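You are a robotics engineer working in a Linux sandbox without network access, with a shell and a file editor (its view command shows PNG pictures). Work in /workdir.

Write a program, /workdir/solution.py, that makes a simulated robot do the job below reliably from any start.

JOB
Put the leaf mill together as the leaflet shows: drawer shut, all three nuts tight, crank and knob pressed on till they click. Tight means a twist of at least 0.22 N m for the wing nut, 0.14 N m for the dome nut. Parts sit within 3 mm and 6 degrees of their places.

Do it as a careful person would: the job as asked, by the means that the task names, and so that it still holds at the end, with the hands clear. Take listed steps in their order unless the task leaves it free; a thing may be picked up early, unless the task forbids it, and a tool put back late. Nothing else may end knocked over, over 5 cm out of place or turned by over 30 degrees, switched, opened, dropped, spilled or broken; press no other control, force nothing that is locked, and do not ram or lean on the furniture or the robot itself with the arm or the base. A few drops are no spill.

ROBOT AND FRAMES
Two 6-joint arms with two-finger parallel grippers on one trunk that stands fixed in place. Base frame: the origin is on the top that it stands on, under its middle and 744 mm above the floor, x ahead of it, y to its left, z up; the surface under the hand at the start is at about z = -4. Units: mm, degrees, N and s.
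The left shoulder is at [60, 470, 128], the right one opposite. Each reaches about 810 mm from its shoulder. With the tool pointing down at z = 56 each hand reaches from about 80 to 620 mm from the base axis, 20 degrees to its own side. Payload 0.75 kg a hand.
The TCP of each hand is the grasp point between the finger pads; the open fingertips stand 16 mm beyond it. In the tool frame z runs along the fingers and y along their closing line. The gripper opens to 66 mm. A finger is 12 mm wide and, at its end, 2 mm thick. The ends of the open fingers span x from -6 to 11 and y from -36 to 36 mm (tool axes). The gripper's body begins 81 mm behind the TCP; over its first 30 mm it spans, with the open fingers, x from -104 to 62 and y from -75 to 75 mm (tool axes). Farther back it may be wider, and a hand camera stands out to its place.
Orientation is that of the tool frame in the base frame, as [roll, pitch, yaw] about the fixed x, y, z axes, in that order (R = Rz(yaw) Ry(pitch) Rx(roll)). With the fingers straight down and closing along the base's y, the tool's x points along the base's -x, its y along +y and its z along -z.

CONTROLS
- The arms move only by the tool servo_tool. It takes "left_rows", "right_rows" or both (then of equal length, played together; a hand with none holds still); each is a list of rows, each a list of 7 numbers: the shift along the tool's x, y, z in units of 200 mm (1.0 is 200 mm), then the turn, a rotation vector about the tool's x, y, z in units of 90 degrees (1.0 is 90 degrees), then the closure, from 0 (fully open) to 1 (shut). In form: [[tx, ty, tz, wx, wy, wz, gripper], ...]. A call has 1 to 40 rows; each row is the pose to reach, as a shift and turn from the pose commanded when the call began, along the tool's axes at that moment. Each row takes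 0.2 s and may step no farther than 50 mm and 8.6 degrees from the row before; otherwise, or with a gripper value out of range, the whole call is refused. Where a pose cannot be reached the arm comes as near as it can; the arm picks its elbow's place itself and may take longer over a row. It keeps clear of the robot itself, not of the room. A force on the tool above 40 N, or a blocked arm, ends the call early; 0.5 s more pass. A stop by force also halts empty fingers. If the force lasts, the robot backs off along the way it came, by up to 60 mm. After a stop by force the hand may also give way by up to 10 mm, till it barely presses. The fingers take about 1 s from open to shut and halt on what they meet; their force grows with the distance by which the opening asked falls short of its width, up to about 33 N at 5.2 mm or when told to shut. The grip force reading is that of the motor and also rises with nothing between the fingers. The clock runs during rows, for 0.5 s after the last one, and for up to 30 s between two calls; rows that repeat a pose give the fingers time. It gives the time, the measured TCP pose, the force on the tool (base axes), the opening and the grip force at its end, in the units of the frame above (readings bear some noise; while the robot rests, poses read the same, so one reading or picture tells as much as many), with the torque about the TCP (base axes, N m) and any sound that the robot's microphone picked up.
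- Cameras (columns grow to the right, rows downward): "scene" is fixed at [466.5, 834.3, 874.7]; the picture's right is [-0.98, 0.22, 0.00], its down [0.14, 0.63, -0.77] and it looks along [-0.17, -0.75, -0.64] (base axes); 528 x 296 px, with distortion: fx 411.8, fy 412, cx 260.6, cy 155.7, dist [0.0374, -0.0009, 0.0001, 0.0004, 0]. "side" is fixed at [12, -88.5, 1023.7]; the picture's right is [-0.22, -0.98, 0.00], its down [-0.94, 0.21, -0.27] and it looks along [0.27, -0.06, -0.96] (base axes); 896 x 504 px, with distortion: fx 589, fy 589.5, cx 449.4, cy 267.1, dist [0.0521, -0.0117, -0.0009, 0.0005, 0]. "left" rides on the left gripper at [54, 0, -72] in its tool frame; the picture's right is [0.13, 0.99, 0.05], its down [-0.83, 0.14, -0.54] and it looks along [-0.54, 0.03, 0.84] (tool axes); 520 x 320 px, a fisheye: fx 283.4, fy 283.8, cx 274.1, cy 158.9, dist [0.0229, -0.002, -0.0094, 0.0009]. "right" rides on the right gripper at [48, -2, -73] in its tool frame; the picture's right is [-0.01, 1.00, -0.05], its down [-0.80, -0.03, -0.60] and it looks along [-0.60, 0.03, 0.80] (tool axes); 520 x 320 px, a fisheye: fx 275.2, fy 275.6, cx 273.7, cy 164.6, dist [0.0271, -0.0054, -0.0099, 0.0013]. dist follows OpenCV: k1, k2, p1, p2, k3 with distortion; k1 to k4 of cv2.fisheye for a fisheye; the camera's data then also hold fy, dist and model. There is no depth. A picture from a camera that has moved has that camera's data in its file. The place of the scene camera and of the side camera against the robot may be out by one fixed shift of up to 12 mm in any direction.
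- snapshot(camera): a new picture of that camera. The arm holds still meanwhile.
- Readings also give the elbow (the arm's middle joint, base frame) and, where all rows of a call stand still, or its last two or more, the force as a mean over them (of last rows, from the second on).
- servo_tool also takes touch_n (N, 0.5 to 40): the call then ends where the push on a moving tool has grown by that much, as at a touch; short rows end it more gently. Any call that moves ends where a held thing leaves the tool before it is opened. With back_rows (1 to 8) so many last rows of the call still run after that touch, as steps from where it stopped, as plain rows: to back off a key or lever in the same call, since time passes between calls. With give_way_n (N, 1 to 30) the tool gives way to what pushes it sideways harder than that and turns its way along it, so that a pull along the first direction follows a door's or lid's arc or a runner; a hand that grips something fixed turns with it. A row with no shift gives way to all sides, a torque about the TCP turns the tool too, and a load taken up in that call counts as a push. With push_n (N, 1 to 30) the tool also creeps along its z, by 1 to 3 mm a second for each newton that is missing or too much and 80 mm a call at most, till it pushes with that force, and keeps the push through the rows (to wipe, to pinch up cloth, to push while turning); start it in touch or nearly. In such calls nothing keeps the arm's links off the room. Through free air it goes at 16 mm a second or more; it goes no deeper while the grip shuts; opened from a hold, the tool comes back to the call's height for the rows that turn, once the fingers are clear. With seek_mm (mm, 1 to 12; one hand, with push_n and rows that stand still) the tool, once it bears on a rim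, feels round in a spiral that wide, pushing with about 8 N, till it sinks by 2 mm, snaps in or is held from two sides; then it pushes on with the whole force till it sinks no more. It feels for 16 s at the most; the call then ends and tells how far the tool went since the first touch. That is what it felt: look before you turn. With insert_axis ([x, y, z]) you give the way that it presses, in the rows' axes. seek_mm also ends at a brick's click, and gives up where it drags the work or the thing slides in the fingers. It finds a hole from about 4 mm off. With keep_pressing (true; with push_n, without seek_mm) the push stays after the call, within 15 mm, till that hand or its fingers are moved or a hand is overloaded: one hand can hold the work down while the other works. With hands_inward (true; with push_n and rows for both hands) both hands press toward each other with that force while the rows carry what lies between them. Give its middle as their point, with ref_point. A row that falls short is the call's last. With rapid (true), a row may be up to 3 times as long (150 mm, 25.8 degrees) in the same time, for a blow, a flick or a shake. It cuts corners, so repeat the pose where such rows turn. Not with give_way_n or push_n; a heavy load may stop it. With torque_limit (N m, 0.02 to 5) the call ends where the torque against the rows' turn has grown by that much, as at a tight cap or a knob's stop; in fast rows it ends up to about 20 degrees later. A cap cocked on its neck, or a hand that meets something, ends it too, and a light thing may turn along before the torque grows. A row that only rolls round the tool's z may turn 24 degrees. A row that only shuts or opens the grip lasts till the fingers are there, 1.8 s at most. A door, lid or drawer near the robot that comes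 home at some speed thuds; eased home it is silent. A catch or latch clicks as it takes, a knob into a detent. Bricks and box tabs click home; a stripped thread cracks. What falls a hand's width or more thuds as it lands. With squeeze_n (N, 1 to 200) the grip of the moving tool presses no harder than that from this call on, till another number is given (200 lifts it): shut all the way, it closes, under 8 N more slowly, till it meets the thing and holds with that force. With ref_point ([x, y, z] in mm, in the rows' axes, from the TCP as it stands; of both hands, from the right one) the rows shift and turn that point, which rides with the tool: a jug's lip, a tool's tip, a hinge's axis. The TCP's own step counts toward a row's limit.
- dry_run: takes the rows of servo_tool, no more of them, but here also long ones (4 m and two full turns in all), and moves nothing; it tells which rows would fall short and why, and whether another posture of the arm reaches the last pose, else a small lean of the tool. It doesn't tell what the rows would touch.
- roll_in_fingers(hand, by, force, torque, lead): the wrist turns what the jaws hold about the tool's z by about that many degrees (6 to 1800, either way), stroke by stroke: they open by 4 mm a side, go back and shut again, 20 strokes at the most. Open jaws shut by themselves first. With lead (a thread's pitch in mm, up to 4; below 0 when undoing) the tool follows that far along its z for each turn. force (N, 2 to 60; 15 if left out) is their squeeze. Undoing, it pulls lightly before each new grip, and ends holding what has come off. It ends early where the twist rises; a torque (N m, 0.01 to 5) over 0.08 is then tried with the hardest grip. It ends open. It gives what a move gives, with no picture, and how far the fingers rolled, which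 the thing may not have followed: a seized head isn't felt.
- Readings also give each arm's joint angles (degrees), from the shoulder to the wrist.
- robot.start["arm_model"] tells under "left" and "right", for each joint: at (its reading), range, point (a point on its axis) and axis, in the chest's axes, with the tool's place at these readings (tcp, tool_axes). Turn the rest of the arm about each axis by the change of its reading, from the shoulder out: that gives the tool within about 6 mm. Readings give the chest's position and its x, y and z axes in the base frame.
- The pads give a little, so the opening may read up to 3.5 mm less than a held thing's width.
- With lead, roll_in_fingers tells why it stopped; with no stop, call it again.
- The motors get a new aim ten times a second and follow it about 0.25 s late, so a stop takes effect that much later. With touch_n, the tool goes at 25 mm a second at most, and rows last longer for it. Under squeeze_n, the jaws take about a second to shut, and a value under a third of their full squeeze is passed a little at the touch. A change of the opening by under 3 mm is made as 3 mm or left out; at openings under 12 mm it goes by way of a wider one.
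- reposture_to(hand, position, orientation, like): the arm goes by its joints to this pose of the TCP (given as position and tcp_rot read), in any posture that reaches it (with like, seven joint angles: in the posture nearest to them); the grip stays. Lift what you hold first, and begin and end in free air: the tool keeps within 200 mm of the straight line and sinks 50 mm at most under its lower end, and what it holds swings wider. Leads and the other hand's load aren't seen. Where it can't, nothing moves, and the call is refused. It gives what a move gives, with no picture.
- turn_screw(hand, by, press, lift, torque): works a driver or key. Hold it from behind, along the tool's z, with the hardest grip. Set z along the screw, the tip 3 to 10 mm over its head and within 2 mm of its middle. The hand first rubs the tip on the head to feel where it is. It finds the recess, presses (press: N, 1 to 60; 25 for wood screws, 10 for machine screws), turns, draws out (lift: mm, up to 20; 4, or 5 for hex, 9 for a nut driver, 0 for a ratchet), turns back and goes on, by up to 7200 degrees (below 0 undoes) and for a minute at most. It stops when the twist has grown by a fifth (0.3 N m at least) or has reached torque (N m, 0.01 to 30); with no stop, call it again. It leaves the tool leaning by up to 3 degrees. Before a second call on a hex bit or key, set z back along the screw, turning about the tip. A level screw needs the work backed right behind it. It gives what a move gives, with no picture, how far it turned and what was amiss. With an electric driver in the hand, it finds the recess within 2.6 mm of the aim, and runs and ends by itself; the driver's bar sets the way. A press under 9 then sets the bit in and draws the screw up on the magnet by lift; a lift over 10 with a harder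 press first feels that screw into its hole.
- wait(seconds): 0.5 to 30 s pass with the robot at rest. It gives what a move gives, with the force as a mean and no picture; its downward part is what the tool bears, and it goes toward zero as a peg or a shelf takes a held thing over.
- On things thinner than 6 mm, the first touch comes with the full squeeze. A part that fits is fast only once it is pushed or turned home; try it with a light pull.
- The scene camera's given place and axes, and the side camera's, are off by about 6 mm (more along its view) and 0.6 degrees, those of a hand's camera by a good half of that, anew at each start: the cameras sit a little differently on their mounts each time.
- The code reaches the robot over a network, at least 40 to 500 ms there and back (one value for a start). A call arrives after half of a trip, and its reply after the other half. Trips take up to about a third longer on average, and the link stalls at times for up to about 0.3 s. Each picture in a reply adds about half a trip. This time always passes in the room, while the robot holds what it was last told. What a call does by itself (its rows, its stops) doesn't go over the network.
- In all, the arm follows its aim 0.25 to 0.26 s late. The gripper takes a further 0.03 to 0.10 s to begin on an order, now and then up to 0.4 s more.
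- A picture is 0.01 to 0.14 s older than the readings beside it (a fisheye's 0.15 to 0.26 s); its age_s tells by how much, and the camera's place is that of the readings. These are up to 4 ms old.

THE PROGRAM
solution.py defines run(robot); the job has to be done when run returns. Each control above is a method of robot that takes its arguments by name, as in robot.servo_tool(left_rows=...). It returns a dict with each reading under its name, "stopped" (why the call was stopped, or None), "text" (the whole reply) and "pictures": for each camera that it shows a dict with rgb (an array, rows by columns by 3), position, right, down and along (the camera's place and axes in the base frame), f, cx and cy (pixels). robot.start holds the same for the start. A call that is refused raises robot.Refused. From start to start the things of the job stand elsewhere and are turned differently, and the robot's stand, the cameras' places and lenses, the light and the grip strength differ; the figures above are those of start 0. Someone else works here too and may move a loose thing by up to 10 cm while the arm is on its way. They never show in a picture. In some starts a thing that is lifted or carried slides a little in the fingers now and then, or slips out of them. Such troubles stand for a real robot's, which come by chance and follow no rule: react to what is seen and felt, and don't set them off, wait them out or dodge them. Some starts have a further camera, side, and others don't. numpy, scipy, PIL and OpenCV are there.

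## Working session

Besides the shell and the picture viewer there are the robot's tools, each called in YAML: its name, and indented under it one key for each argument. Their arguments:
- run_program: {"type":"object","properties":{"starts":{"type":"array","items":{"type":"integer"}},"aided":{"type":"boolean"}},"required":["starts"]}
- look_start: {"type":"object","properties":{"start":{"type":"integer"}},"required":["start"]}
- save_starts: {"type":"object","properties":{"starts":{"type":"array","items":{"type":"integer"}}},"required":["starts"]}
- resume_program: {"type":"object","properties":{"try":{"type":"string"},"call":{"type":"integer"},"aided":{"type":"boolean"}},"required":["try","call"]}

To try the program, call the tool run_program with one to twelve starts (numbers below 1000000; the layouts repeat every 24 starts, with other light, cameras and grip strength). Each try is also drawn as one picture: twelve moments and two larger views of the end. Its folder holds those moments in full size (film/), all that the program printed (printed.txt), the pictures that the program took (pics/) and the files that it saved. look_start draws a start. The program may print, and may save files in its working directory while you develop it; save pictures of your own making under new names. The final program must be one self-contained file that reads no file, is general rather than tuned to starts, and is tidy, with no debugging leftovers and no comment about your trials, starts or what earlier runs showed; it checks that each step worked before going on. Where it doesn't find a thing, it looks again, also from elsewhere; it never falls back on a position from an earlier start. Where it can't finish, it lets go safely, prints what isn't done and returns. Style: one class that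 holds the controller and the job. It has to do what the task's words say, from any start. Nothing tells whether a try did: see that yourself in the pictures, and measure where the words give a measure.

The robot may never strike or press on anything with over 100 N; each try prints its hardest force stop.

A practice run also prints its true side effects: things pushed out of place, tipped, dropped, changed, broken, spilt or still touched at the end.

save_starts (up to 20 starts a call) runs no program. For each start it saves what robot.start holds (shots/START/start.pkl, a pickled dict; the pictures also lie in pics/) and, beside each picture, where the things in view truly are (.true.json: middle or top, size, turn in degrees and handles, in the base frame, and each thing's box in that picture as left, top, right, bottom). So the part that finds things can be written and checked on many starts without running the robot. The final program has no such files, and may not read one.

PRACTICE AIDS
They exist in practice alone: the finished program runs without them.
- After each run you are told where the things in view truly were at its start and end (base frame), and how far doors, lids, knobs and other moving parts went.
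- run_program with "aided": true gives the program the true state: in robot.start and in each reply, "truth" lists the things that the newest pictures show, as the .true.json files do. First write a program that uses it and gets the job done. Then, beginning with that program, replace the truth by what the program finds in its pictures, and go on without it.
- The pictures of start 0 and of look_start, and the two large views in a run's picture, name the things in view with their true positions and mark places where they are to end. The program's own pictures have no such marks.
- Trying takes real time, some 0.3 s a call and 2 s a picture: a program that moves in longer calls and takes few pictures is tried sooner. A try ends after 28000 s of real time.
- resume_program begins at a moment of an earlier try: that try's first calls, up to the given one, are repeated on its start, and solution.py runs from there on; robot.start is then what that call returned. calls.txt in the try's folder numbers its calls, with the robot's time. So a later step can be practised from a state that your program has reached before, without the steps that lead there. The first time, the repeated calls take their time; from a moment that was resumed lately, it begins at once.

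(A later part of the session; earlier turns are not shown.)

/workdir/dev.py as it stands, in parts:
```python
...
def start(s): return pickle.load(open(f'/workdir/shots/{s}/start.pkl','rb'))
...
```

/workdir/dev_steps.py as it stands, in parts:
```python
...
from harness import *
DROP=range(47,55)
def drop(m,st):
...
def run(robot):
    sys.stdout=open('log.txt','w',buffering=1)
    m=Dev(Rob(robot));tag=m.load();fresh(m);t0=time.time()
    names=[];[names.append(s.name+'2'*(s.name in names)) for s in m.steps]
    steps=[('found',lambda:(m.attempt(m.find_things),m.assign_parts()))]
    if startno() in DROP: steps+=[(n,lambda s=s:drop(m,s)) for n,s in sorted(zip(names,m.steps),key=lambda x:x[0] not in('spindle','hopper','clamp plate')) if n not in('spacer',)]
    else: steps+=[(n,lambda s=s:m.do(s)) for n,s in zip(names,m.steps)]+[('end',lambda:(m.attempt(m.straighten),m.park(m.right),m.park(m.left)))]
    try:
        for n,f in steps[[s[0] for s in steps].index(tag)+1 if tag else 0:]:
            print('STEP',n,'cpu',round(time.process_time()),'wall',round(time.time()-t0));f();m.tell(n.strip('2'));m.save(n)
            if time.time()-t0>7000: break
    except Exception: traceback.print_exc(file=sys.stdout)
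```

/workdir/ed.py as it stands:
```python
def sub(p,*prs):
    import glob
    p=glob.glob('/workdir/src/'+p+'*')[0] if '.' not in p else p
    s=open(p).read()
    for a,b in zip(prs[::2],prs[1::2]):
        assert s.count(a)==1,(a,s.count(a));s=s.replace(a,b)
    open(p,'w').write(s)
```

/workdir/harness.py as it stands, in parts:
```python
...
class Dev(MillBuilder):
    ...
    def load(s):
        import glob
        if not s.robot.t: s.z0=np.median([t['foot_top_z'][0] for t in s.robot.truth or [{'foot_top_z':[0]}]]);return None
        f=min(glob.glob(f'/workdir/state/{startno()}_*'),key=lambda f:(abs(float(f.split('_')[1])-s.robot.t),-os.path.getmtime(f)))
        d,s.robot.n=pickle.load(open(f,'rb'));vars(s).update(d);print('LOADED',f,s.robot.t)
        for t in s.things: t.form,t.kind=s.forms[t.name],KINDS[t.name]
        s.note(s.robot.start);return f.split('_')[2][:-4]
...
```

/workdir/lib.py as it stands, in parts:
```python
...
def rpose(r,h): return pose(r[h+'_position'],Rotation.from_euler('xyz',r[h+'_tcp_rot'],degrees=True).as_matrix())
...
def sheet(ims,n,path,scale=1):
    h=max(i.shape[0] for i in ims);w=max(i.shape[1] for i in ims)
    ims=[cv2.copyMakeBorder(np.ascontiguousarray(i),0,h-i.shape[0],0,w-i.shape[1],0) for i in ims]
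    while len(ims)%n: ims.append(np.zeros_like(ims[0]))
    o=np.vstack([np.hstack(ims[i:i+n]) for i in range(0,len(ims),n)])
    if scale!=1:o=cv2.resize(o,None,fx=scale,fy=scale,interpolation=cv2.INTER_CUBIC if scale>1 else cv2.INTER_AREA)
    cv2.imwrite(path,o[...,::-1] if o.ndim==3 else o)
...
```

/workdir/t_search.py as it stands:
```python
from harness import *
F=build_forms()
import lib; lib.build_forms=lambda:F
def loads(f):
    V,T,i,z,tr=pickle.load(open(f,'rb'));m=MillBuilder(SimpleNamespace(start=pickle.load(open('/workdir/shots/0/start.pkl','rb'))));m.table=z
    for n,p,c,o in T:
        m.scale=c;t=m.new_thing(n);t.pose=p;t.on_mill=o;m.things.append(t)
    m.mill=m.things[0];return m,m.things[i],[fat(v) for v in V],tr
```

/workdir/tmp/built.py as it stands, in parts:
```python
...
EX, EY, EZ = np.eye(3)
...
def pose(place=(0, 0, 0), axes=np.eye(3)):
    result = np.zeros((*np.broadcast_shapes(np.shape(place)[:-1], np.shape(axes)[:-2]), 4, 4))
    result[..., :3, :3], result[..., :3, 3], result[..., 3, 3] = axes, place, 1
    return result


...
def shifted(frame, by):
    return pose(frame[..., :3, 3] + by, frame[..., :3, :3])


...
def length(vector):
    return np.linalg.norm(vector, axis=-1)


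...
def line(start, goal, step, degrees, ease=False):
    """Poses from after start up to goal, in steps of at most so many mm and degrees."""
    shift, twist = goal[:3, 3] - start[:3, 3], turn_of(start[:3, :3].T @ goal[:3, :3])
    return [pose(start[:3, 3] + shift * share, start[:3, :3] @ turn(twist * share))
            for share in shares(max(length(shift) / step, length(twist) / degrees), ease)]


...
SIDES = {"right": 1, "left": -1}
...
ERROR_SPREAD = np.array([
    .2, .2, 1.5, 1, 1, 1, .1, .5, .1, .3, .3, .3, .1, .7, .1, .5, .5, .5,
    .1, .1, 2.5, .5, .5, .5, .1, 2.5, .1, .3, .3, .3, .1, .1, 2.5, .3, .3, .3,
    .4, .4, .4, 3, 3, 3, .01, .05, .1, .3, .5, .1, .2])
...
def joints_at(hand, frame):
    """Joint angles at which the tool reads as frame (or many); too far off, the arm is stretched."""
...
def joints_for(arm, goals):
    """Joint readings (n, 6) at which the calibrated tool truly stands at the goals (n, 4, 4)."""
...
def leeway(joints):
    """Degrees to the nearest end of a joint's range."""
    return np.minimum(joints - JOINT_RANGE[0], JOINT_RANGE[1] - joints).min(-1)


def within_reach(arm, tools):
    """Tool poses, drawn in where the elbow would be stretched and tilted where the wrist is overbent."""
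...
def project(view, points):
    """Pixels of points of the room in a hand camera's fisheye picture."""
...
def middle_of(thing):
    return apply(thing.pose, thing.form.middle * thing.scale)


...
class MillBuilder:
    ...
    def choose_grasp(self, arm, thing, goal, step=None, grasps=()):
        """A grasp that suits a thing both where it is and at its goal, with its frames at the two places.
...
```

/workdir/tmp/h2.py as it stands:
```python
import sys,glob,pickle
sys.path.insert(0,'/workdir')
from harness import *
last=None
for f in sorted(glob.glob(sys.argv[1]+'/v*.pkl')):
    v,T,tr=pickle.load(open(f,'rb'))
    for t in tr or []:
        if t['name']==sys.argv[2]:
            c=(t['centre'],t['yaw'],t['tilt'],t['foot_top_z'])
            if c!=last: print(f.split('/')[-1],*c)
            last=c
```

View /workdir/runs/043_start49/film.png

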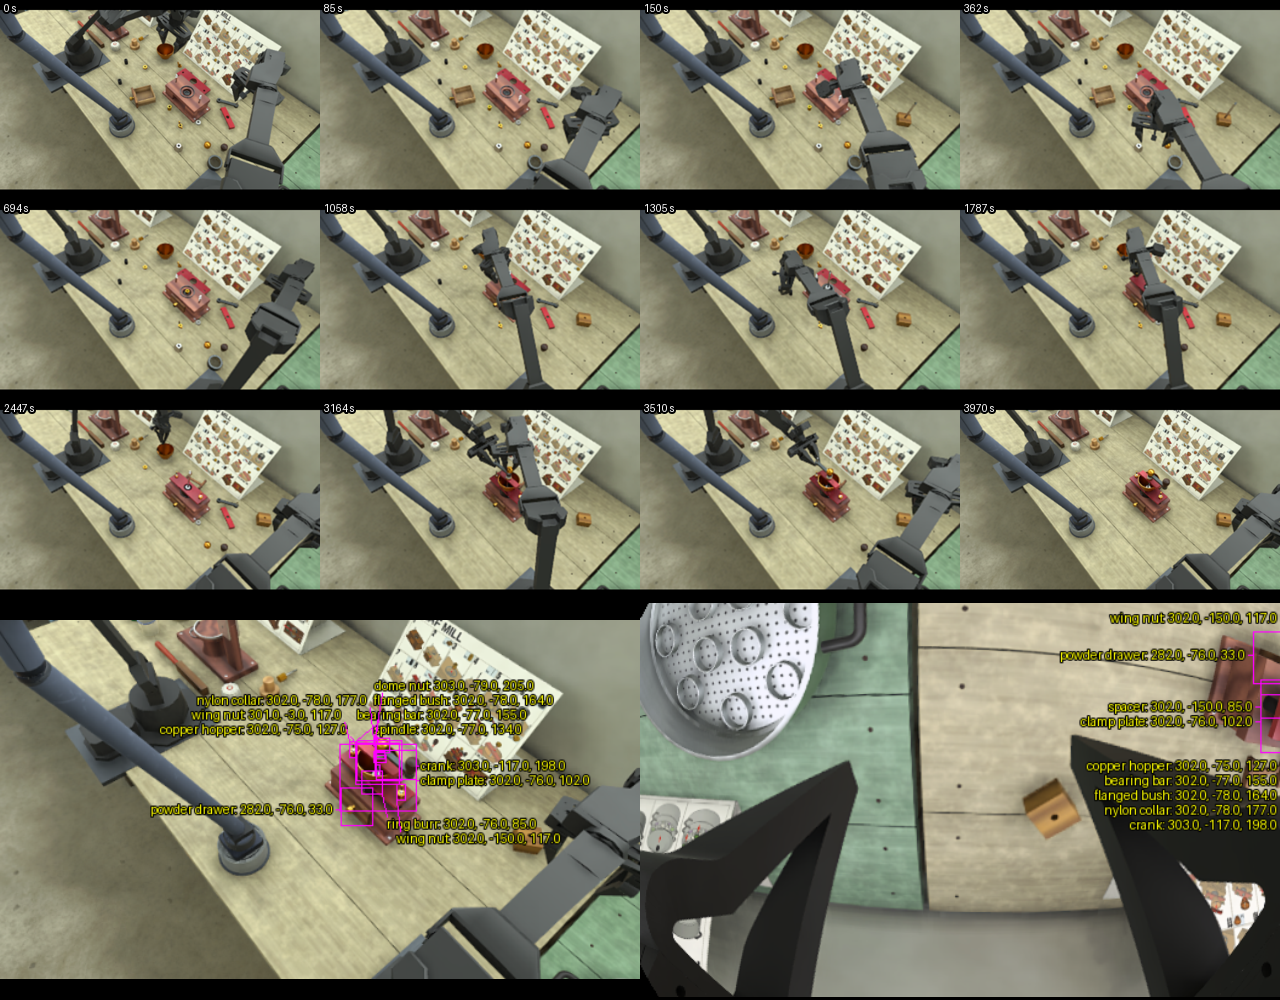

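```bash
cd /workdir; cp solution.py tmp/solution_043.py; ls runs/043_start49; sed -n '700,703p' runs/043_start49/calls.txt | cut -c1-300; grep -i -E "stop|heard|snap" runs/043_start49/calls.txt | cut -c1-160 | head -20
```

```text
calls.txt
film
film.png
pics
printed.txt
solution.py
700 1517.1 s servo_tool
701 1517.2 s snapshot
702 1519.5 s servo_tool
703 1521.6 s servo_tool
3 6.5 s snapshot
5 9.9 s snapshot
7 14.3 s snapshot
9 17.9 s snapshot
11 21.7 s snapshot
13 26.5 s snapshot
15 30.5 s snapshot
18 36.7 s snapshot
21 42.7 s snapshot
23 45.7 s snapshot
26 51.3 s snapshot
28 55.5 s snapshot
30 57.9 s snapshot
33 63.2 s snapshot
35 66.8 s snapshot
38 73.7 s snapshot
41 80.1 s snapshot
44 88.3 s snapshot
47 97.0 s snapshot
49 101.6 s snapshot
```

```bash
cd /workdir && sed -i 's/DROP=range(47,55)/DROP=range(50,70)/; s/>7000: break/>3300: break/' dev_steps.py && cp dev_steps.py solution.py
```

```text
(no output)
```

run_program:
  starts: [50,51,52,53,54]
  aided: true

```text
start 50: the program ran to its end; ended at 5025 s after 1866 calls; force stops 0; side effects: mill bush was dropped, not set down; picture: runs/044_start50/film.png
truly, at the start (base frame, mm): powder drawer middle [393.0, 71.0, 13.0], turned 99.0 degrees; foot bearing middle [126.0, -193.0, 2.0], turned -74.0 degrees; spindle middle [494.0, -383.0, 66.0], turned 95.0 degrees; cone burr middle [221.0, -213.0, 3.0], turned -117.0 degrees; ring burr middle [215.0, -473.0, 4.0], turned -78.0 degrees; spacer middle [332.0, 249.0, 4.0], turned -129.0 degrees; spacer middle [297.0, 210.0, 4.0], turned -69.0 degrees; clamp plate middle [436.0, -87.0, 5.0], turned 75.0 degrees; copper hopper middle [203.0, 70.0, 18.0], turned -80.0 degrees; bearing bar middle [378.0, -280.0, -2.0], turned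 -85.0 degrees; flanged bush middle [210.0, -345.0, -3.0], turned -81.0 degrees; nylon collar middle [281.0, 147.0, -4.0], turned -55.0 degrees; wing nut middle [316.0, -245.0, 0.0], turned -112.0 degrees; wing nut middle [374.0, 181.0, 0.0], turned -44.0 degrees; crank middle [448.0, -257.0, 6.0], turned -67.0 degrees; dome nut middle [265.0, -422.0, 0.0], turned -78.0 degrees
truly, at the end (base frame, mm): powder drawer middle [148.0, -95.0, 13.0], turned 48.0 degrees; foot bearing middle [320.0, -114.0, 64.0], turned -37.0 degrees; spindle middle [468.0, -228.0, 3.0], turned -39.0 degrees; cone burr middle [194.0, -240.0, 3.0], turned 1.0 degrees; ring burr middle [355.0, -420.0, 4.0], turned 152.0 degrees; spacer middle [332.0, 249.0, 4.0], turned -129.0 degrees; spacer middle [292.0, 60.0, 4.0], turned 176.0 degrees; clamp plate middle [460.0, -386.0, 26.0], turned -10.0 degrees; copper hopper middle [193.0, 40.0, 18.0], turned 151.0 degrees; bearing bar middle [133.0, -279.0, -2.0], turned -58.0 degrees; flanged bush middle [406.0, -91.0, -3.0], turned 129.0 degrees; nylon collar middle [281.0, 147.0, -4.0], turned -55.0 degrees; wing nut middle [316.0, -245.0, 0.0], turned -112.0 degrees; wing nut middle [355.0, 118.0, -2.0], turned -146.0 degrees; crank middle [447.0, -258.0, 6.0], turned -67.0 degrees; dome nut middle [265.0, -422.0, 0.0], turned -78.0 degrees

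start 51: the program ran to its end; ended at 0 s after 0 calls; force stops 0; side effects: none; picture: runs/044_start51/film.png
truly, at the start (base frame, mm): powder drawer middle [219.0, 47.0, 14.0], turned -101.0 degrees; foot bearing middle [205.0, -109.0, 3.0], turned -39.0 degrees; spindle middle [548.0, -376.0, 67.0], turned -7.0 degrees; cone burr middle [141.0, -309.0, 4.0], turned -76.0 degrees; ring burr middle [273.0, -397.0, 5.0], turned -125.0 degrees; spacer middle [336.0, 72.0, 5.0], turned -122.0 degrees; spacer middle [218.0, 228.0, 5.0], turned -122.0 degrees; clamp plate middle [470.0, -76.0, 6.0], turned -62.0 degrees; copper hopper middle [399.0, 137.0, 19.0], turned -64.0 degrees; bearing bar middle [435.0, -268.0, -1.0], turned -91.0 degrees; flanged bush middle [383.0, -296.0, -1.0], turned -75.0 degrees; nylon collar middle [305.0, 266.0, -3.0], turned -65.0 degrees; wing nut middle [382.0, -356.0, 2.0], turned 69.0 degrees; wing nut middle [406.0, 251.0, 2.0], turned -76.0 degrees; crank middle [492.0, -224.0, 7.0], turned -102.0 degrees; dome nut middle [376.0, -227.0, 1.0], turned -80.0 degrees
truly, at the end (base frame, mm): powder drawer middle [219.0, 47.0, 14.0], turned -101.0 degrees; foot bearing middle [205.0, -109.0, 3.0], turned -39.0 degrees; spindle middle [548.0, -376.0, 67.0], turned -7.0 degrees; cone burr middle [141.0, -309.0, 4.0], turned -76.0 degrees; ring burr middle [273.0, -397.0, 5.0], turned -125.0 degrees; spacer middle [336.0, 72.0, 5.0], turned -122.0 degrees; spacer middle [218.0, 228.0, 5.0], turned -122.0 degrees; clamp plate middle [470.0, -76.0, 6.0], turned -62.0 degrees; copper hopper middle [399.0, 137.0, 19.0], turned -64.0 degrees; bearing bar middle [435.0, -268.0, -1.0], turned -91.0 degrees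; flanged bush middle [383.0, -296.0, -1.0], turned -75.0 degrees; nylon collar middle [305.0, 266.0, -3.0], turned -65.0 degrees; wing nut middle [382.0, -356.0, 2.0], turned 69.0 degrees; wing nut middle [406.0, 251.0, 2.0], turned -76.0 degrees; crank middle [492.0, -224.0, 7.0], turned -102.0 degrees; dome nut middle [376.0, -227.0, 1.0], turned -80.0 degrees

start 52: the program ran to its end; ended at 3258 s after 1406 calls; force stops 1, the hardest at 40 N; side effects: mill crank was dropped, not set down; picture: runs/044_start52/film.png
truly, at the start (base frame, mm): powder drawer middle [259.0, 21.0, 19.0], turned -95.0 degrees; foot bearing middle [240.0, -254.0, 8.0], turned -118.0 degrees; spindle middle [505.0, -469.0, 75.0], turned 105.0 degrees; cone burr middle [145.0, -230.0, 9.0], turned -41.0 degrees; ring burr middle [212.0, -445.0, 10.0], turned -101.0 degrees; spacer middle [160.0, 55.0, 10.0], turned -90.0 degrees; spacer middle [122.0, 176.0, 10.0], turned -108.0 degrees; clamp plate middle [454.0, -141.0, 11.0], turned 74.0 degrees; copper hopper middle [398.0, 52.0, 25.0], turned -101.0 degrees; bearing bar middle [358.0, -316.0, 4.0], turned -79.0 degrees; flanged bush middle [294.0, 178.0, 4.0], turned -91.0 degrees; nylon collar middle [237.0, -191.0, 2.0], turned -81.0 degrees; wing nut middle [239.0, -324.0, 7.0], turned -157.0 degrees; wing nut middle [330.0, 165.0, 7.0], turned -72.0 degrees; crank middle [469.0, -335.0, 12.0], turned -86.0 degrees; dome nut middle [310.0, -394.0, 6.0], turned -106.0 degrees
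truly, at the end (base frame, mm): powder drawer middle [89.0, -198.0, 18.0], turned -46.0 degrees; foot bearing middle [314.0, -145.0, 77.0], turned -127.0 degrees; spindle middle [379.0, -376.0, 0.0], turned 122.0 degrees; cone burr middle [191.0, -260.0, 9.0], turned -13.0 degrees; ring burr middle [129.0, 20.0, 10.0], turned 50.0 degrees; spacer middle [173.0, 53.0, 5.0], turned 90.0 degrees; spacer middle [122.0, 176.0, 10.0], turned -108.0 degrees; clamp plate middle [339.0, 52.0, 6.0], turned 103.0 degrees; copper hopper middle [420.0, 43.0, 29.0], turned -91.0 degrees; bearing bar middle [354.0, -317.0, 4.0], turned -70.0 degrees; flanged bush middle [248.0, 81.0, 4.0], turned -168.0 degrees; nylon collar middle [431.0, -450.0, 2.0], turned 77.0 degrees; wing nut middle [252.0, -310.0, 7.0], turned -136.0 degrees; wing nut middle [229.0, 1.0, 7.0], turned 41.0 degrees; crank middle [458.0, -338.0, 6.0], turned -81.0 degrees; dome nut middle [307.0, -383.0, 6.0], turned -78.0 degrees

start 53: the program ran to its end; ended at 4006 s after 1607 calls; force stops 0; side effects: the hand isn't clear of mill knob; mill drawer was dropped, not set down; picture: runs/044_start53/film.png
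truly, at the start (base frame, mm): powder drawer middle [421.0, 93.0, 21.0], turned 84.0 degrees; foot bearing middle [270.0, -197.0, 11.0], turned -91.0 degrees; spindle middle [512.0, -437.0, 74.0], turned 101.0 degrees; cone burr middle [138.0, -298.0, 12.0], turned -75.0 degrees; ring burr middle [239.0, -424.0, 13.0], turned -76.0 degrees; spacer middle [326.0, 202.0, 13.0], turned -119.0 degrees; spacer middle [191.0, 62.0, 13.0], turned -92.0 degrees; clamp plate middle [446.0, -72.0, 14.0], turned 101.0 degrees; copper hopper middle [300.0, 99.0, 27.0], turned -84.0 degrees; bearing bar middle [401.0, -282.0, 7.0], turned -89.0 degrees; flanged bush middle [236.0, -277.0, 6.0], turned -68.0 degrees; nylon collar middle [257.0, -330.0, 5.0], turned -128.0 degrees; wing nut middle [283.0, 222.0, 9.0], turned -86.0 degrees; wing nut middle [373.0, -422.0, 9.0], turned 87.0 degrees; crank middle [480.0, -236.0, 15.0], turned -105.0 degrees; dome nut middle [322.0, -405.0, 9.0], turned -128.0 degrees
truly, at the end (base frame, mm): powder drawer middle [360.0, 56.0, 21.0], turned 109.0 degrees; foot bearing middle [302.0, -161.0, 82.0], turned -78.0 degrees; spindle middle [412.0, -251.0, 3.0], turned 168.0 degrees; cone burr middle [208.0, -270.0, 12.0], turned -157.0 degrees; ring burr middle [254.0, -359.0, 13.0], turned 50.0 degrees; spacer middle [326.0, 202.0, 13.0], turned -119.0 degrees; spacer middle [209.0, 22.0, 13.0], turned 47.0 degrees; clamp plate middle [134.0, -220.0, 3.0], turned 0.0 degrees; copper hopper middle [470.0, -588.0, 31.0], turned -57.0 degrees; bearing bar middle [362.0, -430.0, 7.0], turned -85.0 degrees; flanged bush middle [395.0, -277.0, 7.0], turned 93.0 degrees; nylon collar middle [433.0, -337.0, 5.0], turned -109.0 degrees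; wing nut middle [188.0, 82.0, 9.0], turned -177.0 degrees; wing nut middle [294.0, -347.0, 7.0], turned -101.0 degrees; crank middle [472.0, -257.0, 15.0], turned 103.0 degrees; dome nut middle [295.0, -439.0, 9.0], turned -114.0 degrees

start 54: the program ran to its end; ended at 2992 s after 1166 calls; force stops 0; side effects: the hand isn't clear of mill knob; mill collar was dropped, not set down; picture: runs/044_start54/film.png
truly, at the start (base frame, mm): powder drawer middle [218.0, 38.0, 17.0], turned -134.0 degrees; foot bearing middle [271.0, -301.0, 7.0], turned -112.0 degrees; spindle middle [571.0, -329.0, 71.0], turned 43.0 degrees; cone burr middle [191.0, -238.0, 7.0], turned -101.0 degrees; ring burr middle [201.0, -398.0, 8.0], turned -66.0 degrees; spacer middle [292.0, 237.0, 8.0], turned -78.0 degrees; spacer middle [336.0, 258.0, 8.0], turned -96.0 degrees; clamp plate middle [453.0, -82.0, 12.0], turned -79.0 degrees; copper hopper middle [444.0, 153.0, 23.0], turned -71.0 degrees; bearing bar middle [387.0, -287.0, 3.0], turned -85.0 degrees; flanged bush middle [233.0, -146.0, 2.0], turned -63.0 degrees; nylon collar middle [267.0, -244.0, 1.0], turned -65.0 degrees; wing nut middle [180.0, 144.0, 5.0], turned -58.0 degrees; wing nut middle [330.0, 143.0, 5.0], turned -97.0 degrees; crank middle [476.0, -271.0, 10.0], turned -103.0 degrees; dome nut middle [283.0, -414.0, 5.0], turned -98.0 degrees
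truly, at the end (base frame, mm):
```

```bash
cd /workdir; head -3 runs/044_start51/log.txt | cut -c1-250; cat > dsum.sh <<'E'
for f in runs/$1_start*/log.txt; do echo "== $f"; awk '/^STEP/{printf "\n%s:",$2} /DROPPED/{printf " D(z%d)", $7} /^TROUBLE/{ if ($0~/where it was/) printf " L"; else {s=$0; sub(/ \[.*/,"",s); sub(/TROUBLE (the )?/,"",s); printf " <%s>", s}} /^width/{printf " g"} /^RESULT/{printf " ok"} /^GAVE/{printf " FAIL"} /^Traceback/{printf " TB"}' $f | tail -n +3; echo; done
E
bash dsum.sh 044 | cut -c1-200
```

```text
STEP found cpu 2 wall 0
TROUBLE a pose is out of reach [('find_things', 1273), ('survey', 1182), ('glide', 1031)]
TROUBLE a pose is out of reach [('find_things', 1273), ('survey', 1182), ('glide', 1031)]
== runs/044_start50/log.txt
spindle: g D(z183) <hand was stopped on its way> L <spindle can't be brought within reach> <spindle can't be brought within reach> FAIL
clamp: g D(z121) <hand was stopped on its way> L <clamp plate isn't found> <clamp plate isn't found> FAIL
hopper: g <there is no free way> D(z80) <hand was stopped on its way> L g ok
drawer: g D(z62) <hand was stopped on its way> L g g ok
foot: g D(z107) <hand was stopped on its way> L <hand came down on something> <hand came down on something> FAIL
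cone: g D(z187) <hand was stopped on its way> L g ok
ring: g D(z137) <hand was stopped on its way> L g ok
spacer2: g D(z46) <hand was stopped on its way> L g g ok
wing: g D(z43) <hand was stopped on its way> L g L <clamp plate isn't found> FAIL
wing: L <clamp plate isn't found> <clamp plate isn't found> <clamp plate isn't found> FAIL
bearing: g D(z145) <hand was stopped on its way> L g ok
flanged: g D(z143) <hand was stopped on its way> L L <clamp plate isn't found> FAIL
== runs/044_start51/log.txt

== runs/044_start52/log.txt
spindle: g D(z197) <hand was stopped on its way> L <hand came down on something> g <there is no free way> FAIL
clamp: D(z25) <hand met something> L <spindle isn't found> g <there is no place for the clamp plate> FAIL
hopper: D(z121) <hand was stopped on its way> L L <hand came down on something> FAIL
drawer: g D(z88) <hand was stopped on its way> L <drawer can't be brought within reach> <drawer can't be brought within reach> FAIL
foot: g D(z106) <hand was stopped on its way> L <hand came down on something> <hand came down on something> FAIL
cone: g <there is no free way> D(z32) g ok
ring: g D(z124) <hand was stopped on its way> L g g <hand was stopped on its way> L FAIL
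spacer2: L L g D(z61) <hand was stopped on its way> L FAIL
wing: L g D(z34) <hand was stopped on its way> L g ok
wing: g D(z132) <hand was stopped on its way> L <hand met something> <hand came down on something> FAIL
bearing: <hand came down on something> g <there is no free way> D(z50) <hand was stopped on its way> L FAIL
flanged: g D(z41) <hand was stopped on its way> L g ok
nylon: g <there is no free way> D(z154) <hand was stopped on its way> L g ok
crank: g <there is no free way> D(z94) <hand was stopped on its way> L L FAIL
dome: <hand came down on something> g <there is no free way> D(z34) <hand was stopped on its way> L FAIL
knob: g D(z84) <hand was stopped on its way> L L L FAIL
== runs/044_start53/log.txt
spindle: g D(z161) <hand was stopped on its way> L <spindle isn't found> <spindle isn't found> FAIL
clamp: L g D(z170) <hand was stopped on its way> L g ok
hopper: g D(z272) <hand was stopped on its way> L <hand came down on something> g L FAIL
drawer: g D(z149) <hand was stopped on its way> L g <drawer isn't between the fingers> g L FAIL
foot: g D(z121) <hand was stopped on its way> L ok
cone: g D(z78) <hand was stopped on its way> L <cone burr isn't found> <cone burr isn't found> FAIL
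ring: g D(z137) <hand was stopped on its way> L g ok
spacer2: g D(z69) <hand was stopped on its way> L g g ok
wing: g D(z21) g ok
wing: L g D(z119) <hand was stopped on its way> L g L FAIL
bearing: g <there is no free way> D(z49) <hand was stopped on its way> L L FAIL
flanged: g <there is no free way> D(z88) <hand was stopped on its way> L g ok
nylon: g <there is no free way> D(z39) <hand was stopped on its way> L g ok
crank: g <there is no free way> D(z83) <hand was stopped on its way> L g ok
dome: g D(z52) <hand was stopped on its way> L g ok
knob: g D(z49) <hand was stopped on its way> L g ok
== runs/044_start54/log.txt
spindle: g D(z159) <hand was stopped on its way> L g <there is no free way> <there is no free way> FAIL
clamp: D(z105) <hand was stopped on its way> L g ok
hopper: g D(z55) g ok
drawer: g D(z122) <hand was stopped on its way> L g ok
foot: g D(z63) <hand was stopped on its way> L g ok
cone: g D(z141) <hand was stopped on its way> L g ok
ring: g D(z155) <hand was stopped on its way> L <ring burr isn't found> <ring burr isn't found> FAIL
spacer2: g D(z49) <hand was stopped on its way> L g g ok
wing: g D(z24) g ok
wing: g D(z21) g ok
bearing: g D(z66) <hand was stopped on its way> L g ok
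flanged: g L g D(z149) <hand was stopped on its way> L <flanged bush can't be brought within reach> FAIL
nylon: <hand came down on something> g D(z135) <hand was stopped on its way> L L FAIL
crank: g D(z155) <hand was stopped on its way> L g <crank isn't between the fingers> g L FAIL
dome: g D(z85) <hand was stopped on its way> L <dome nut can't be brought within reach> <dome nut can't be brought within reach> FAIL
knob: g D(z144) <hand was stopped on its way> L g ok
```

```bash
cd /workdir && python - <<'E'
from lib import *
for h in('left','right'):
    j=json.load(open(f'runs/044_start51/pics/000_{h}.json'));print(h,j['position'],j['along'])
for n in range(24):
    s=pickle.load(open(f'shots/{n}/start.pkl','rb'))
    for h in SIDES:
        a=SimpleNamespace(name=h,errors=0*ERROR_SPREAD);T=rpose(s,h)
        if T[2,3]<310:
            G=within_reach(a,shifted(T[None],EZ*(320-T[2,3])))[0];p=joints_for(a,line(T,G,20,6.7,True))
            if leeway(p).min()<1: print(n,h,T[:3,3],joints_at(h,T).round(),p[-1].round(),leeway(p).round())
        elif leeway(joints_at(h,T))<1: print(n,h,T[:3,3],joints_at(h,T).round(),s[h+'_joint angles'])
print(s['arm_model']['left'])
E
grep -h "no free way" runs/044_start5*/log.txt | sed 's/, [0-9]*)/)/g' | sort | uniq -c | cut -c1-200
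```

```text
left [240.8, 15.4, 327.7] [0.6138, 0.0272, -0.7891]
right [312.9, -406.0, 381.5] [0.5439, -0.0241, -0.8388]
18 left [286.2  38.2 279.2] [-62.  38.  22.   0. 121. -62.] [-62.  26.  35.   0. 114. -62.] [-1.  4.  7.  7.  8.]
{'at': [0.12, -19.17, 0.0, 91.0, -0.1, 108.91, -0.18], 'range': [[-175.0, 175.0], [-104.0, 70.0], [0.0, 0.0], [2.0, 178.0], [-175.0, 175.0], [-105.0, 126.0], [-175.0, 175.0]], 'point': [[60.0, 470.0, -48.0], [60.0, 470.0, 0.0], [60.0, 470.0, 0.0], [17.7, 470.1, 303.0], [207.7, 469.7, 365.3], [302.8, 469.5, 396.5], [301.4, 469.7, 291.8]], 'axis': [[0.0, 0.0, -1.0], [0.002, 1.0, 0.0], [0.0, 0.0, 0.0], [0.002, 1.0, 0.0], [-0.9501, 0.0019, -0.3119], [0.0015, 1.0, 0.0017], [0.0128, -0.0017, 0.9999]], 'slides': [False, False, False, False, False, False, False], 'tcp': [300.3, 469.8, 196.8], 'tool_axes': [[-0.9999, 0.0038, 0.012], [0.0039, 1.0, 0.0016], [-0.012, 0.0017, -0.9999]]}
      2 GAVE UP there is no free way
     10 TROUBLE there is no free way [('act'), ('carry'), ('travel')]
      2 TROUBLE there is no free way [('act'), ('let_go'), ('travel')]
      1 TROUBLE there is no free way [('let_go'), ('travel')]
```

```bash
cd /workdir && cat > ds.sh <<'E'
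# ds.sh RUN_START STEP [nth]: log of one step after the drop
awk -v s="$2" -v n="${3:-1}" '/^STEP/{on=($2==s && ++c==n); d=0} on&&/DROPPED/{d=1} on&&d' runs/$1/log.txt | grep -E "^(likely|refit|width|TROUBLE|TRUE|measure|SLID|RESULT)|DROPPED" | sed -E 's/ \[\(.*\(.([a-z_]+)., [0-9]+\), \(.([a-z_]+)., [0-9]+\)\]/ @\1.\2/; s/ F \[.*//; s/ mill z.*//; s/ +/ /g; s/\. / /g; s/\.\]/]/g' | cut -c1-120
E
python - <<'E'
from ed import sub
sub('z1','if leeway(path).min() < -3:','if leeway(path).min() < min(0, leeway(arm.joints)) - 3:')
E
for a in "53 cone" "54 ring" "53 drawer" "54 crank" "54 nylon"; do set -- $a; echo "== $a"; bash ds.sh 044_start$1 $2 | (head -9; echo ..; tail -1); done; python tmp/h2.py runs/044_start53 'cone burr' | tail -3;  python tmp/h2.py runs/044_start54 'ring burr' | tail -3
```

```text
== 53 cone
 #767 1950s r 19 [220.1, -238.6, 78.2] [-171.0, 13.3, -101.8]
TROUBLE the hand was stopped on its way @carry.travel
TROUBLE the cone burr isn't where it was [('let_go', 2025), ('check_load', 1475)]
likely cone burr -0.33[ 124 -220]180 -0.39[ 208 -388]108
likely cone burr -0.26[ 131 -220]0 -0.32[ 194 -263]108
refit cone burr 0.12 [0.55 0.23 0 ]
likely cone burr -0.38[ 197 -451]108 -0.46[ 271 -458]108
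refit cone burr 0.1 [-0.02 1.45 0 ]
likely cone burr -0.37[ 367 -463]108 -0.37[ 603 -358]108
..
== 54 ring
 #424 1083s r 10 [208.4, -347.1, 155.7] [-169.3, 50.0, -30.1]
TROUBLE the hand was stopped on its way @carry.travel
TROUBLE the ring burr isn't where it was [('let_go', 2025), ('check_load', 1475)]
likely ring burr -0.47[ 153 -444]90 -0.52[ 132 -413]90
likely ring burr -0.47[ 151 -497]90 -0.49[ 128 -466]90
refit ring burr 0.03 [-0.44 0.07 -0 ]
likely ring burr -0.52[ 156 -445]90 -0.54[ 98 -387]90
refit ring burr -0.01 [ 0.02 -0.04 -0 ]
likely ring burr -0.54[ 155 -449]90 -0.55[ 136 -423]90
..
== 53 drawer
 #688 1756s l 12 [316.0, -0.4, 149.5] [-177.6, -1.3, 112.8]
TROUBLE the hand was stopped on its way @set_down.travel
TROUBLE the drawer isn't where it was [('let_go', 2025), ('check_load', 1475)]
likely drawer 0.37[391 63]0 0.18[391 63]177
likely drawer 0.29[315 38]0 0.23[391 60]0
refit drawer 0.54 [0 0 0]
refit drawer 0.41 [ 0.9 -0.77 -0 ]
width drawer 2.7 11.1
TROUBLE the drawer isn't between the fingers @take.grip
..
== 54 crank
 #993 2561s r 22 [330.5, -228.5, 155.7] [-174.8, 57.3, -85.4]
TROUBLE the hand was stopped on its way @carry.travel
TROUBLE the crank isn't where it was [('let_go', 2025), ('check_load', 1475)]
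likely crank -0.16[ 392 -264]90 -0.37[ 277 -328]161
likely crank -0.80[ 560 -438]90 -0.27[ 438 -222]90
refit crank 0.26 [-0.57 -1.7 0 ]
likely crank -0.15[ 425 -233]90 -0.20[ 434 -239]90
refit crank 0.28 [-0.42 0.02 -0 ]
refit crank 0.29 [ 0.85 1.48 -0 ]
..
== 54 nylon
 #943 2430s r 10 [260.3, -236.1, 135.4] [165.8, 7.3, -108.3]
TROUBLE the hand was stopped on its way @carry.travel
TROUBLE the nylon collar isn't where it was [('let_go', 2025), ('check_load', 1475)]
likely nylon collar 0.70[ 278 -328]0 -0.17[ 274 -324]90
likely nylon collar 0.66[ 278 -328]0 -0.14[ 277 -338]90
refit nylon collar 0.8 [ 0 -0 -0]
refit ring burr -0.34 [ 0.14 -0.01 -0 ]
TROUBLE the ring burr isn't where it was @move_aside.check_place
TRUE nylon collar [267.0, -244.0, 1.0] -65.0 0 [-5.0, 7.0]
..
v105_held.pkl [138.0, -298.0, 31.0] -72.0 0 [19.0, 44.0]
v108_pre.pkl [208.0, -273.0, 18.0] -157.0 27 [-4.0, 41.0]
v205_held.pkl [208.0, -270.0, 12.0] -157.0 0 [-1.0, 24.0]
v001_pre.pkl [201.0, -398.0, 8.0] -66.0 0 [-5.0, 22.0]
v055_held.pkl [202.0, -398.0, 28.0] -65.0 0 [14.0, 41.0]
v058_pre.pkl [576.0, -784.0, 21.0] -42.0 90 [-16.0, 59.0]
```

```bash
cd /workdir && cat > tmp/ls_search.py <<'E'
import sys;sys.path.insert(0,'/workdir')
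import pickle,glob,numpy as np
NM={'crank knob':'knob','powder drawer':'drawer','copper hopper':'hopper'}
for d in sorted(glob.glob(f'/workdir/runs/{sys.argv[1]}_start*')):
    o=[];last=None
    for f in sorted(glob.glob(d+'/search*.pkl')):
        V,T,i,z,tr=pickle.load(open(f,'rb'))
        if i!=last and len(V)==4:
            t=[x for x in tr if NM.get(x['name'],x['name'])==T[i][0]];t=t and min(t,key=lambda x:np.linalg.norm(x['centre'][:2]-T[i][1][:2,3]))
            o.append(f"{f[-7:-4]}{T[i][0][:5]}"+(f":{t['tilt']}/{t['foot_top_z'][0]-z:.0f}/{np.linalg.norm(t['centre'][:2]-T[i][1][:2,3]):.0f}" if t else ''))
        last=i
    print(d[-2:],*o)
E
python tmp/ls_search.py 044; python - <<'E'
from t_search import *
import glob
ims=[]
for s in (50,52,53,54):
    f=sorted(glob.glob(f'runs/044_start{s}/search*.pkl'))
    for k in (0,1):
        m,t,V,tr=loads(f[k]);c={50:(468,-228,3),52:(379,-376,0),53:(412,-251,3)}.get(s)
        c=np.array(c if c else middle_of(loads(f[1])[1]),float)
        v=min(V,key=lambda v:length(project(v,c[None])[0]-[270,130]));u=project(v,c[None])[0]
        ims.append(cv2.resize(cv2.getRectSubPix(v.rgb,(220,200),tuple(map(float,u))),None,fx=1.5,fy=1.5))
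sheet(ims,4,'tmp/a.png')
E
```

```text
50 006spind:97/-2/157 013clamp:10/13/39 059hoppe:0/0/9 068drawe:0/0/25 083foot :109/58/4 101cone :0/0/19 110ring :0/0/44 123space:90/-3/83 139wing :90/0/33 152clamp:10/13/39 243beari:0/0/9 252flang:180/0/90 258clamp:3/28/26
51
52 006spind:90/-0/139 061clamp:4/-0/31 069hoppe:62/-34/18 079drawe:177/-5/117 090foot :13/67/12 112ring :0/-0/3 129space:90/-3/21 135ring :0/-0/85 143space:90/-0/16 152wing :0/-0/2 161wing :0/-0/2 173flang:0/-0/5 182nylon:0/-0/15 191crank:91/-1/17 202knob 208beari:0/-0/16
53 006spind:90/-1/209 053nylon:0/0/91 060clamp:0/11/104 073hoppe:62/-29/507 091drawe:0/0/78 106cone :27/-3/25 152ring :0/0/66 161space:90/0/101 182wing :0/0/14 198beari:180/0/29 206flang:0/0/1 215nylon:0/0/4 224crank:0/0/28 233dome :0/0/20 242knob
54 006spind:96/-1/166 029drawe:0/-0/20 038foot :0/-0/5 047cone :0/-0/11 056ring :90/-11/580 090space:0/-0/83 109beari:7/-0/48 117flang:0/-0/6 132nylon:0/-0/17 140crank:0/-0/152 153dome :0/-0/55 160knob
```

View /workdir/tmp/a.png

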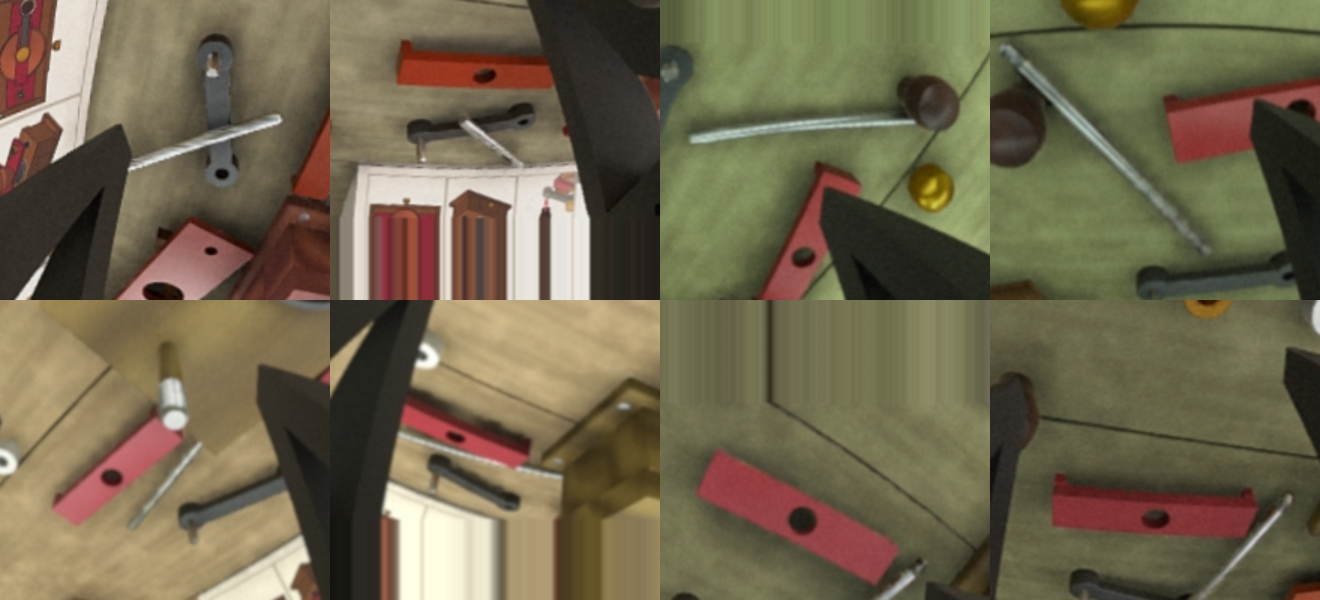

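```bash
cd /workdir; for a in "54 flanged" "54 dome" "52 hopper" "52 wing 2" "52 knob" "53 wing 2"; do set -- $a; echo "== $a"; bash ds.sh 044_start$1 $2 $3 | grep -v "^likely" | tail -n +4 | head -7; done; python - <<'E'
from t_search import *
import glob
ims=[]
for s,k in ((54,118),(54,154),(54,141),(52,70),(52,162),(50,84),(52,91),(50,14)):
    m,t,V,tr=loads(f'runs/044_start{s}/search{k:03d}.pkl');v=V[0]
    ims.append(cv2.resize(cv2.getRectSubPix(v.rgb,(330,270),(270.,135.)),None,fx=1,fy=1))
sheet(ims,4,'tmp/a.png')
E
```

```text
== 54 flanged
refit flanged bush 0.7 [0.01 0.03 0 ]
TROUBLE the flanged bush can't be brought within reach @prepare.move_aside
TRUE flanged bush [234.0, -145.0, 22.0] -56.0 0 [15.0, 29.0]
== 54 dome
refit dome nut 0.48 [-2.73 8.35 0 ]
TROUBLE the dome nut can't be brought within reach @prepare.move_aside
TROUBLE the dome nut can't be brought within reach @prepare.move_aside
TRUE dome nut [283.0, -414.0, 5.0] -98.0 0 [-5.0, 15.0]
== 52 hopper
refit clamp plate 0.4 [-0.24 -0.45 0 ]
refit hopper 0.02 [-0.14 0.3 0 ]
refit hopper -0.02 [-0.07 -0.16 -0 ]
TROUBLE the hopper isn't where it was @take.grip
refit hopper 0.61 [-0.1 0.02 -0 ]
refit hopper 0.61 [ 0.51 -0.35 -0 ]
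TROUBLE the hand came down on something @grip.settle
== 52 wing 2
refit wing nut 0.52 [ 0.01 0 -0 ]
refit wing nut 0.63 [-0.5 -0.02 0 ]
TROUBLE the hand met something @grip.settle
refit wing nut 0.6 [-0.21 -0.18 0 ]
TROUBLE the hand came down on something @grip.settle
TRUE wing nut [252.0, -310.0, 7.0] -136.0 0 [-4.0, 17.0]
TRUE wing nut [229.0, 1.0, 7.0] 41.0 0 [-4.0, 17.0]
== 52 knob
refit knob 0.66 [-1.87 -0.95 0 ]
refit bearing bar 0.07 [-4.97 -1.25 -0 ]
TROUBLE the bearing bar isn't where it was @move_aside.check_place
refit bearing bar 0.71 [-0 0 0]
refit nylon collar -0.24 [ 0.88 -0.89 -0 ]
TROUBLE the nylon collar isn't where it was @move_aside.check_place
== 53 wing 2
refit wing nut 0.48 [-0.03 -0.01 0 ]
refit peg block 0.75 [-3.37 0.39 -0 ]
refit wing nut 0.45 [0.1 0.44 0 ]
width wing nut 11.3 15.5
TROUBLE the wing nut isn't where it was @take.grip
TRUE wing nut [188.0, 82.0, 9.0] -177.0 0 [-1.0, 20.0]
TRUE wing nut [294.0, -347.0, 7.0] -101.0 90 [-7.0, 21.0]
```

View /workdir/tmp/a.png

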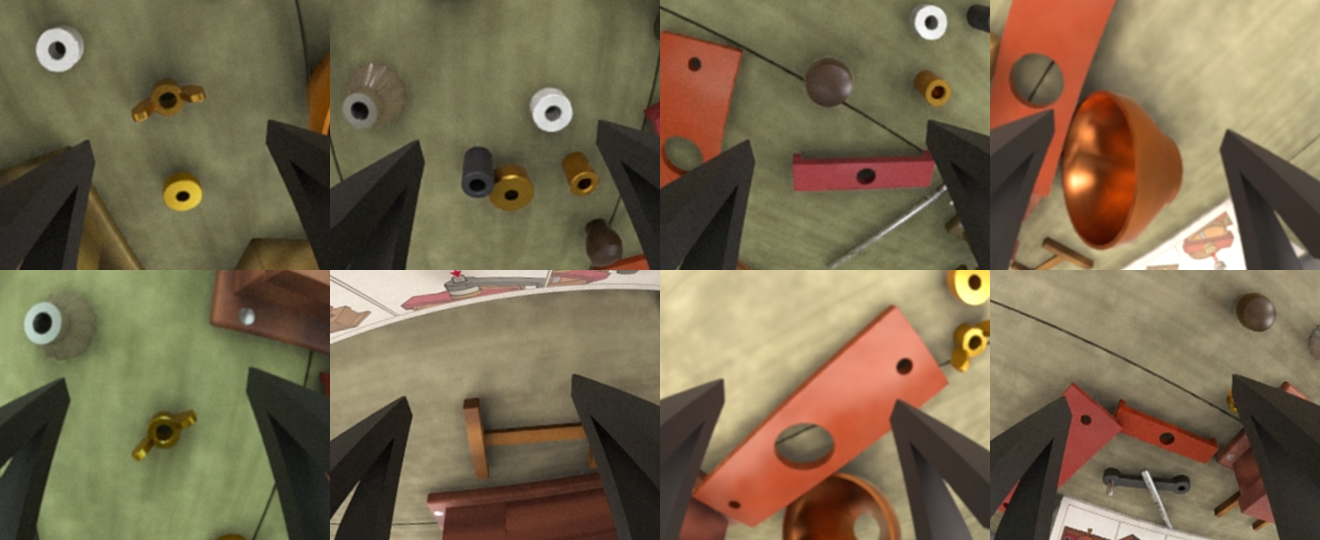

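```bash
cd /workdir && grep -B7 -E "^TROUBLE the hand (came|met)" runs/044_start52/log.txt runs/044_start54/log.txt -h | grep -E "^  #|TROUBLE" | sed -E 's/ Tz.* o / o /; s/ \[\(.*//; s/\(the readings.*//' | cut -c1-150 | tail -32;  python - <<'E' 2>&1 | tail -12
from t_search import *
m,t,V,tr=loads('runs/044_start54/search118.pkl');a=m.right;a.errors=V[0].arm.errors;m.is_allowed=lambda *a:True
print(t.pose[:3,3],t.pose[2,2],m.mill.pose[:3,3]);t.pose=pose((*middle_of(t)[:2],m.table))
m.choose_grasp(a,t,t.pose)
E
bash ds.sh 044_start54 flanged | grep likely
```

```text
  #530 1272s r 8  [410.7, 45.1, 104.1] [-133.6, 14.0, -87.7] F [-0.9, -3.6, 1.9] o 19.8 0.1 
  #531 1273s r 3  [410.9, 46.5, 103.8] [-133.5, 14.2, -87.8] F [-0.2, -4.1, 2.0] o 20.1 0.1 
  #532 1275s r 7  [413.8, 50.4, 104.4] [-131.8, 15.5, -86.8] F [0.4, 0.4, 13.1] o 19.0 0.0 
TROUBLE the hand came down on something
  #728 1755s l 5  [427.6, 325.9, 27.9] [-155.5, -42.2, -18.6] F [1.8, -0.8, 9.0] o 27.0 0.3 
  #729 1757s l 5  [427.5, 325.9, 27.8] [-155.4, -42.1, -18.7] F [3.2, -1.9, 9.9] o 27.0 0.9 
  #730 1758s l 5  [427.4, 325.8, 27.7] [-155.5, -42.1, -18.7] F [1.3, -0.3, 12.4] o 27.4 1.1 
TROUBLE the hand came down on something
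  #744 1800s l 20  [428.3, 327.7, 135.3] [178.6, 43.8, 179.0] F [0.5, -0.4, 0.7] o 27.0 0.1 
  #745 1803s l 7  [431.1, 329.5, 46.6] [177.8, 44.8, 178.5] F [0.4, -0.3, 1.6] o 27.0 0.0 
  #747 1805s l 7  [435.9, 327.4, 36.9] [175.9, 46.1, 173.8] F [-2.9, -0.1, 15.1] o 27.0 0.4 
TROUBLE the hand came down on something
  #1120 2651s r 8  [256.1, -305.3, 37.6] [-178.0, 0.8, -136.9] F [0.1, -0.5, 2.0] o 30.8 0.1 
  #1121 2653s r 8  [256.4, -307.1, 17.1] [-178.0, 1.0, -136.8] F [-13.1, -12.7, 14.9] o 30.8 0.1 
  #1122 2654s r 3  [255.4, -309.4, 16.1] [-178.0, 0.4, -136.9] F [-0.6, -0.9, -0.3] o 30.8 0.1 ['stopped in row 2 (right hand): the force on the tool 
TROUBLE the hand met something
  #1123 2657s r 8  [255.1, -306.0, 55.5] [-177.9, 0.3, -137.4] F [-1.0, -1.0, 0.0] o 30.8 0.0 
  #1125 2659s r 8  [256.6, -305.6, 38.2] [-177.9, 0.6, -137.2] F [-0.7, 0.0, 1.2] o 30.8 0.0 
  #1126 2662s r 8  [256.9, -306.3, 17.8] [-178.3, 1.1, -136.6] F [-13.0, -12.5, 17.0] o 30.8 0.0 
TROUBLE the hand came down on something
  #1128 2667s r 17  [359.7, -311.7, 50.5] [-178.9, -2.1, -80.3] F [-1.4, 0.3, -0.4] o 37.6 0.0 
  #1130 2669s r 8  [359.3, -310.3, 31.4] [-178.6, -1.7, -80.4] F [0.6, -0.3, 0.0] o 37.6 0.1 
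  #1131 2671s r 7  [362.9, -305.9, 24.9] [-177.4, -0.6, -79.4] F [-2.4, -2.4, 16.8] o 37.6 0.1 
TROUBLE the hand came down on something
  #1319 3070s r 14  [315.0, -393.7, 58.5] [-178.3, 1.5, 179.0] F [1.3, 0.0, 0.9] o 41.0 0.0 
  #1321 3072s r 8  [314.1, -392.4, 37.8] [-178.3, 1.3, 179.9] F [0.4, 0.4, 1.9] o 41.0 0.0 
  #1322 3075s r 8  [316.0, -395.4, 18.5] [-178.6, 1.9, 179.5] F [-1.3, -3.8, 16.0] o 41.4 1.6 
TROUBLE the hand came down on something
  #930 2406s r 16  [272.9, -246.7, 45.2] [-179.7, -1.9, -135.0] F [-1.0, -0.4, 0.9] o 35.0 0.2 
  #932 2409s r 8  [272.2, -247.2, 25.2] [-179.6, -2.0, -135.1] F [-0.1, 0.0, 1.1] o 35.0 0.0 
  #933 2411s r 7  [273.2, -246.6, 17.9] [-179.7, -1.2, -135.0] F [-12.0, -14.1, 16.7] o 35.0 0.1 
TROUBLE the hand came down on something
[ 237.03 -141.9    -4.73] 1.0 [341.36 -80.96  -4.63]
grasp flanged bush right 23.4 (0, 22.8)
likely flanged bush 0.37[ 195 -140]180 0.17[ 195 -140]0
likely flanged bush 0.38[ 196 -140]180 0.14[ 195 -140]0
```

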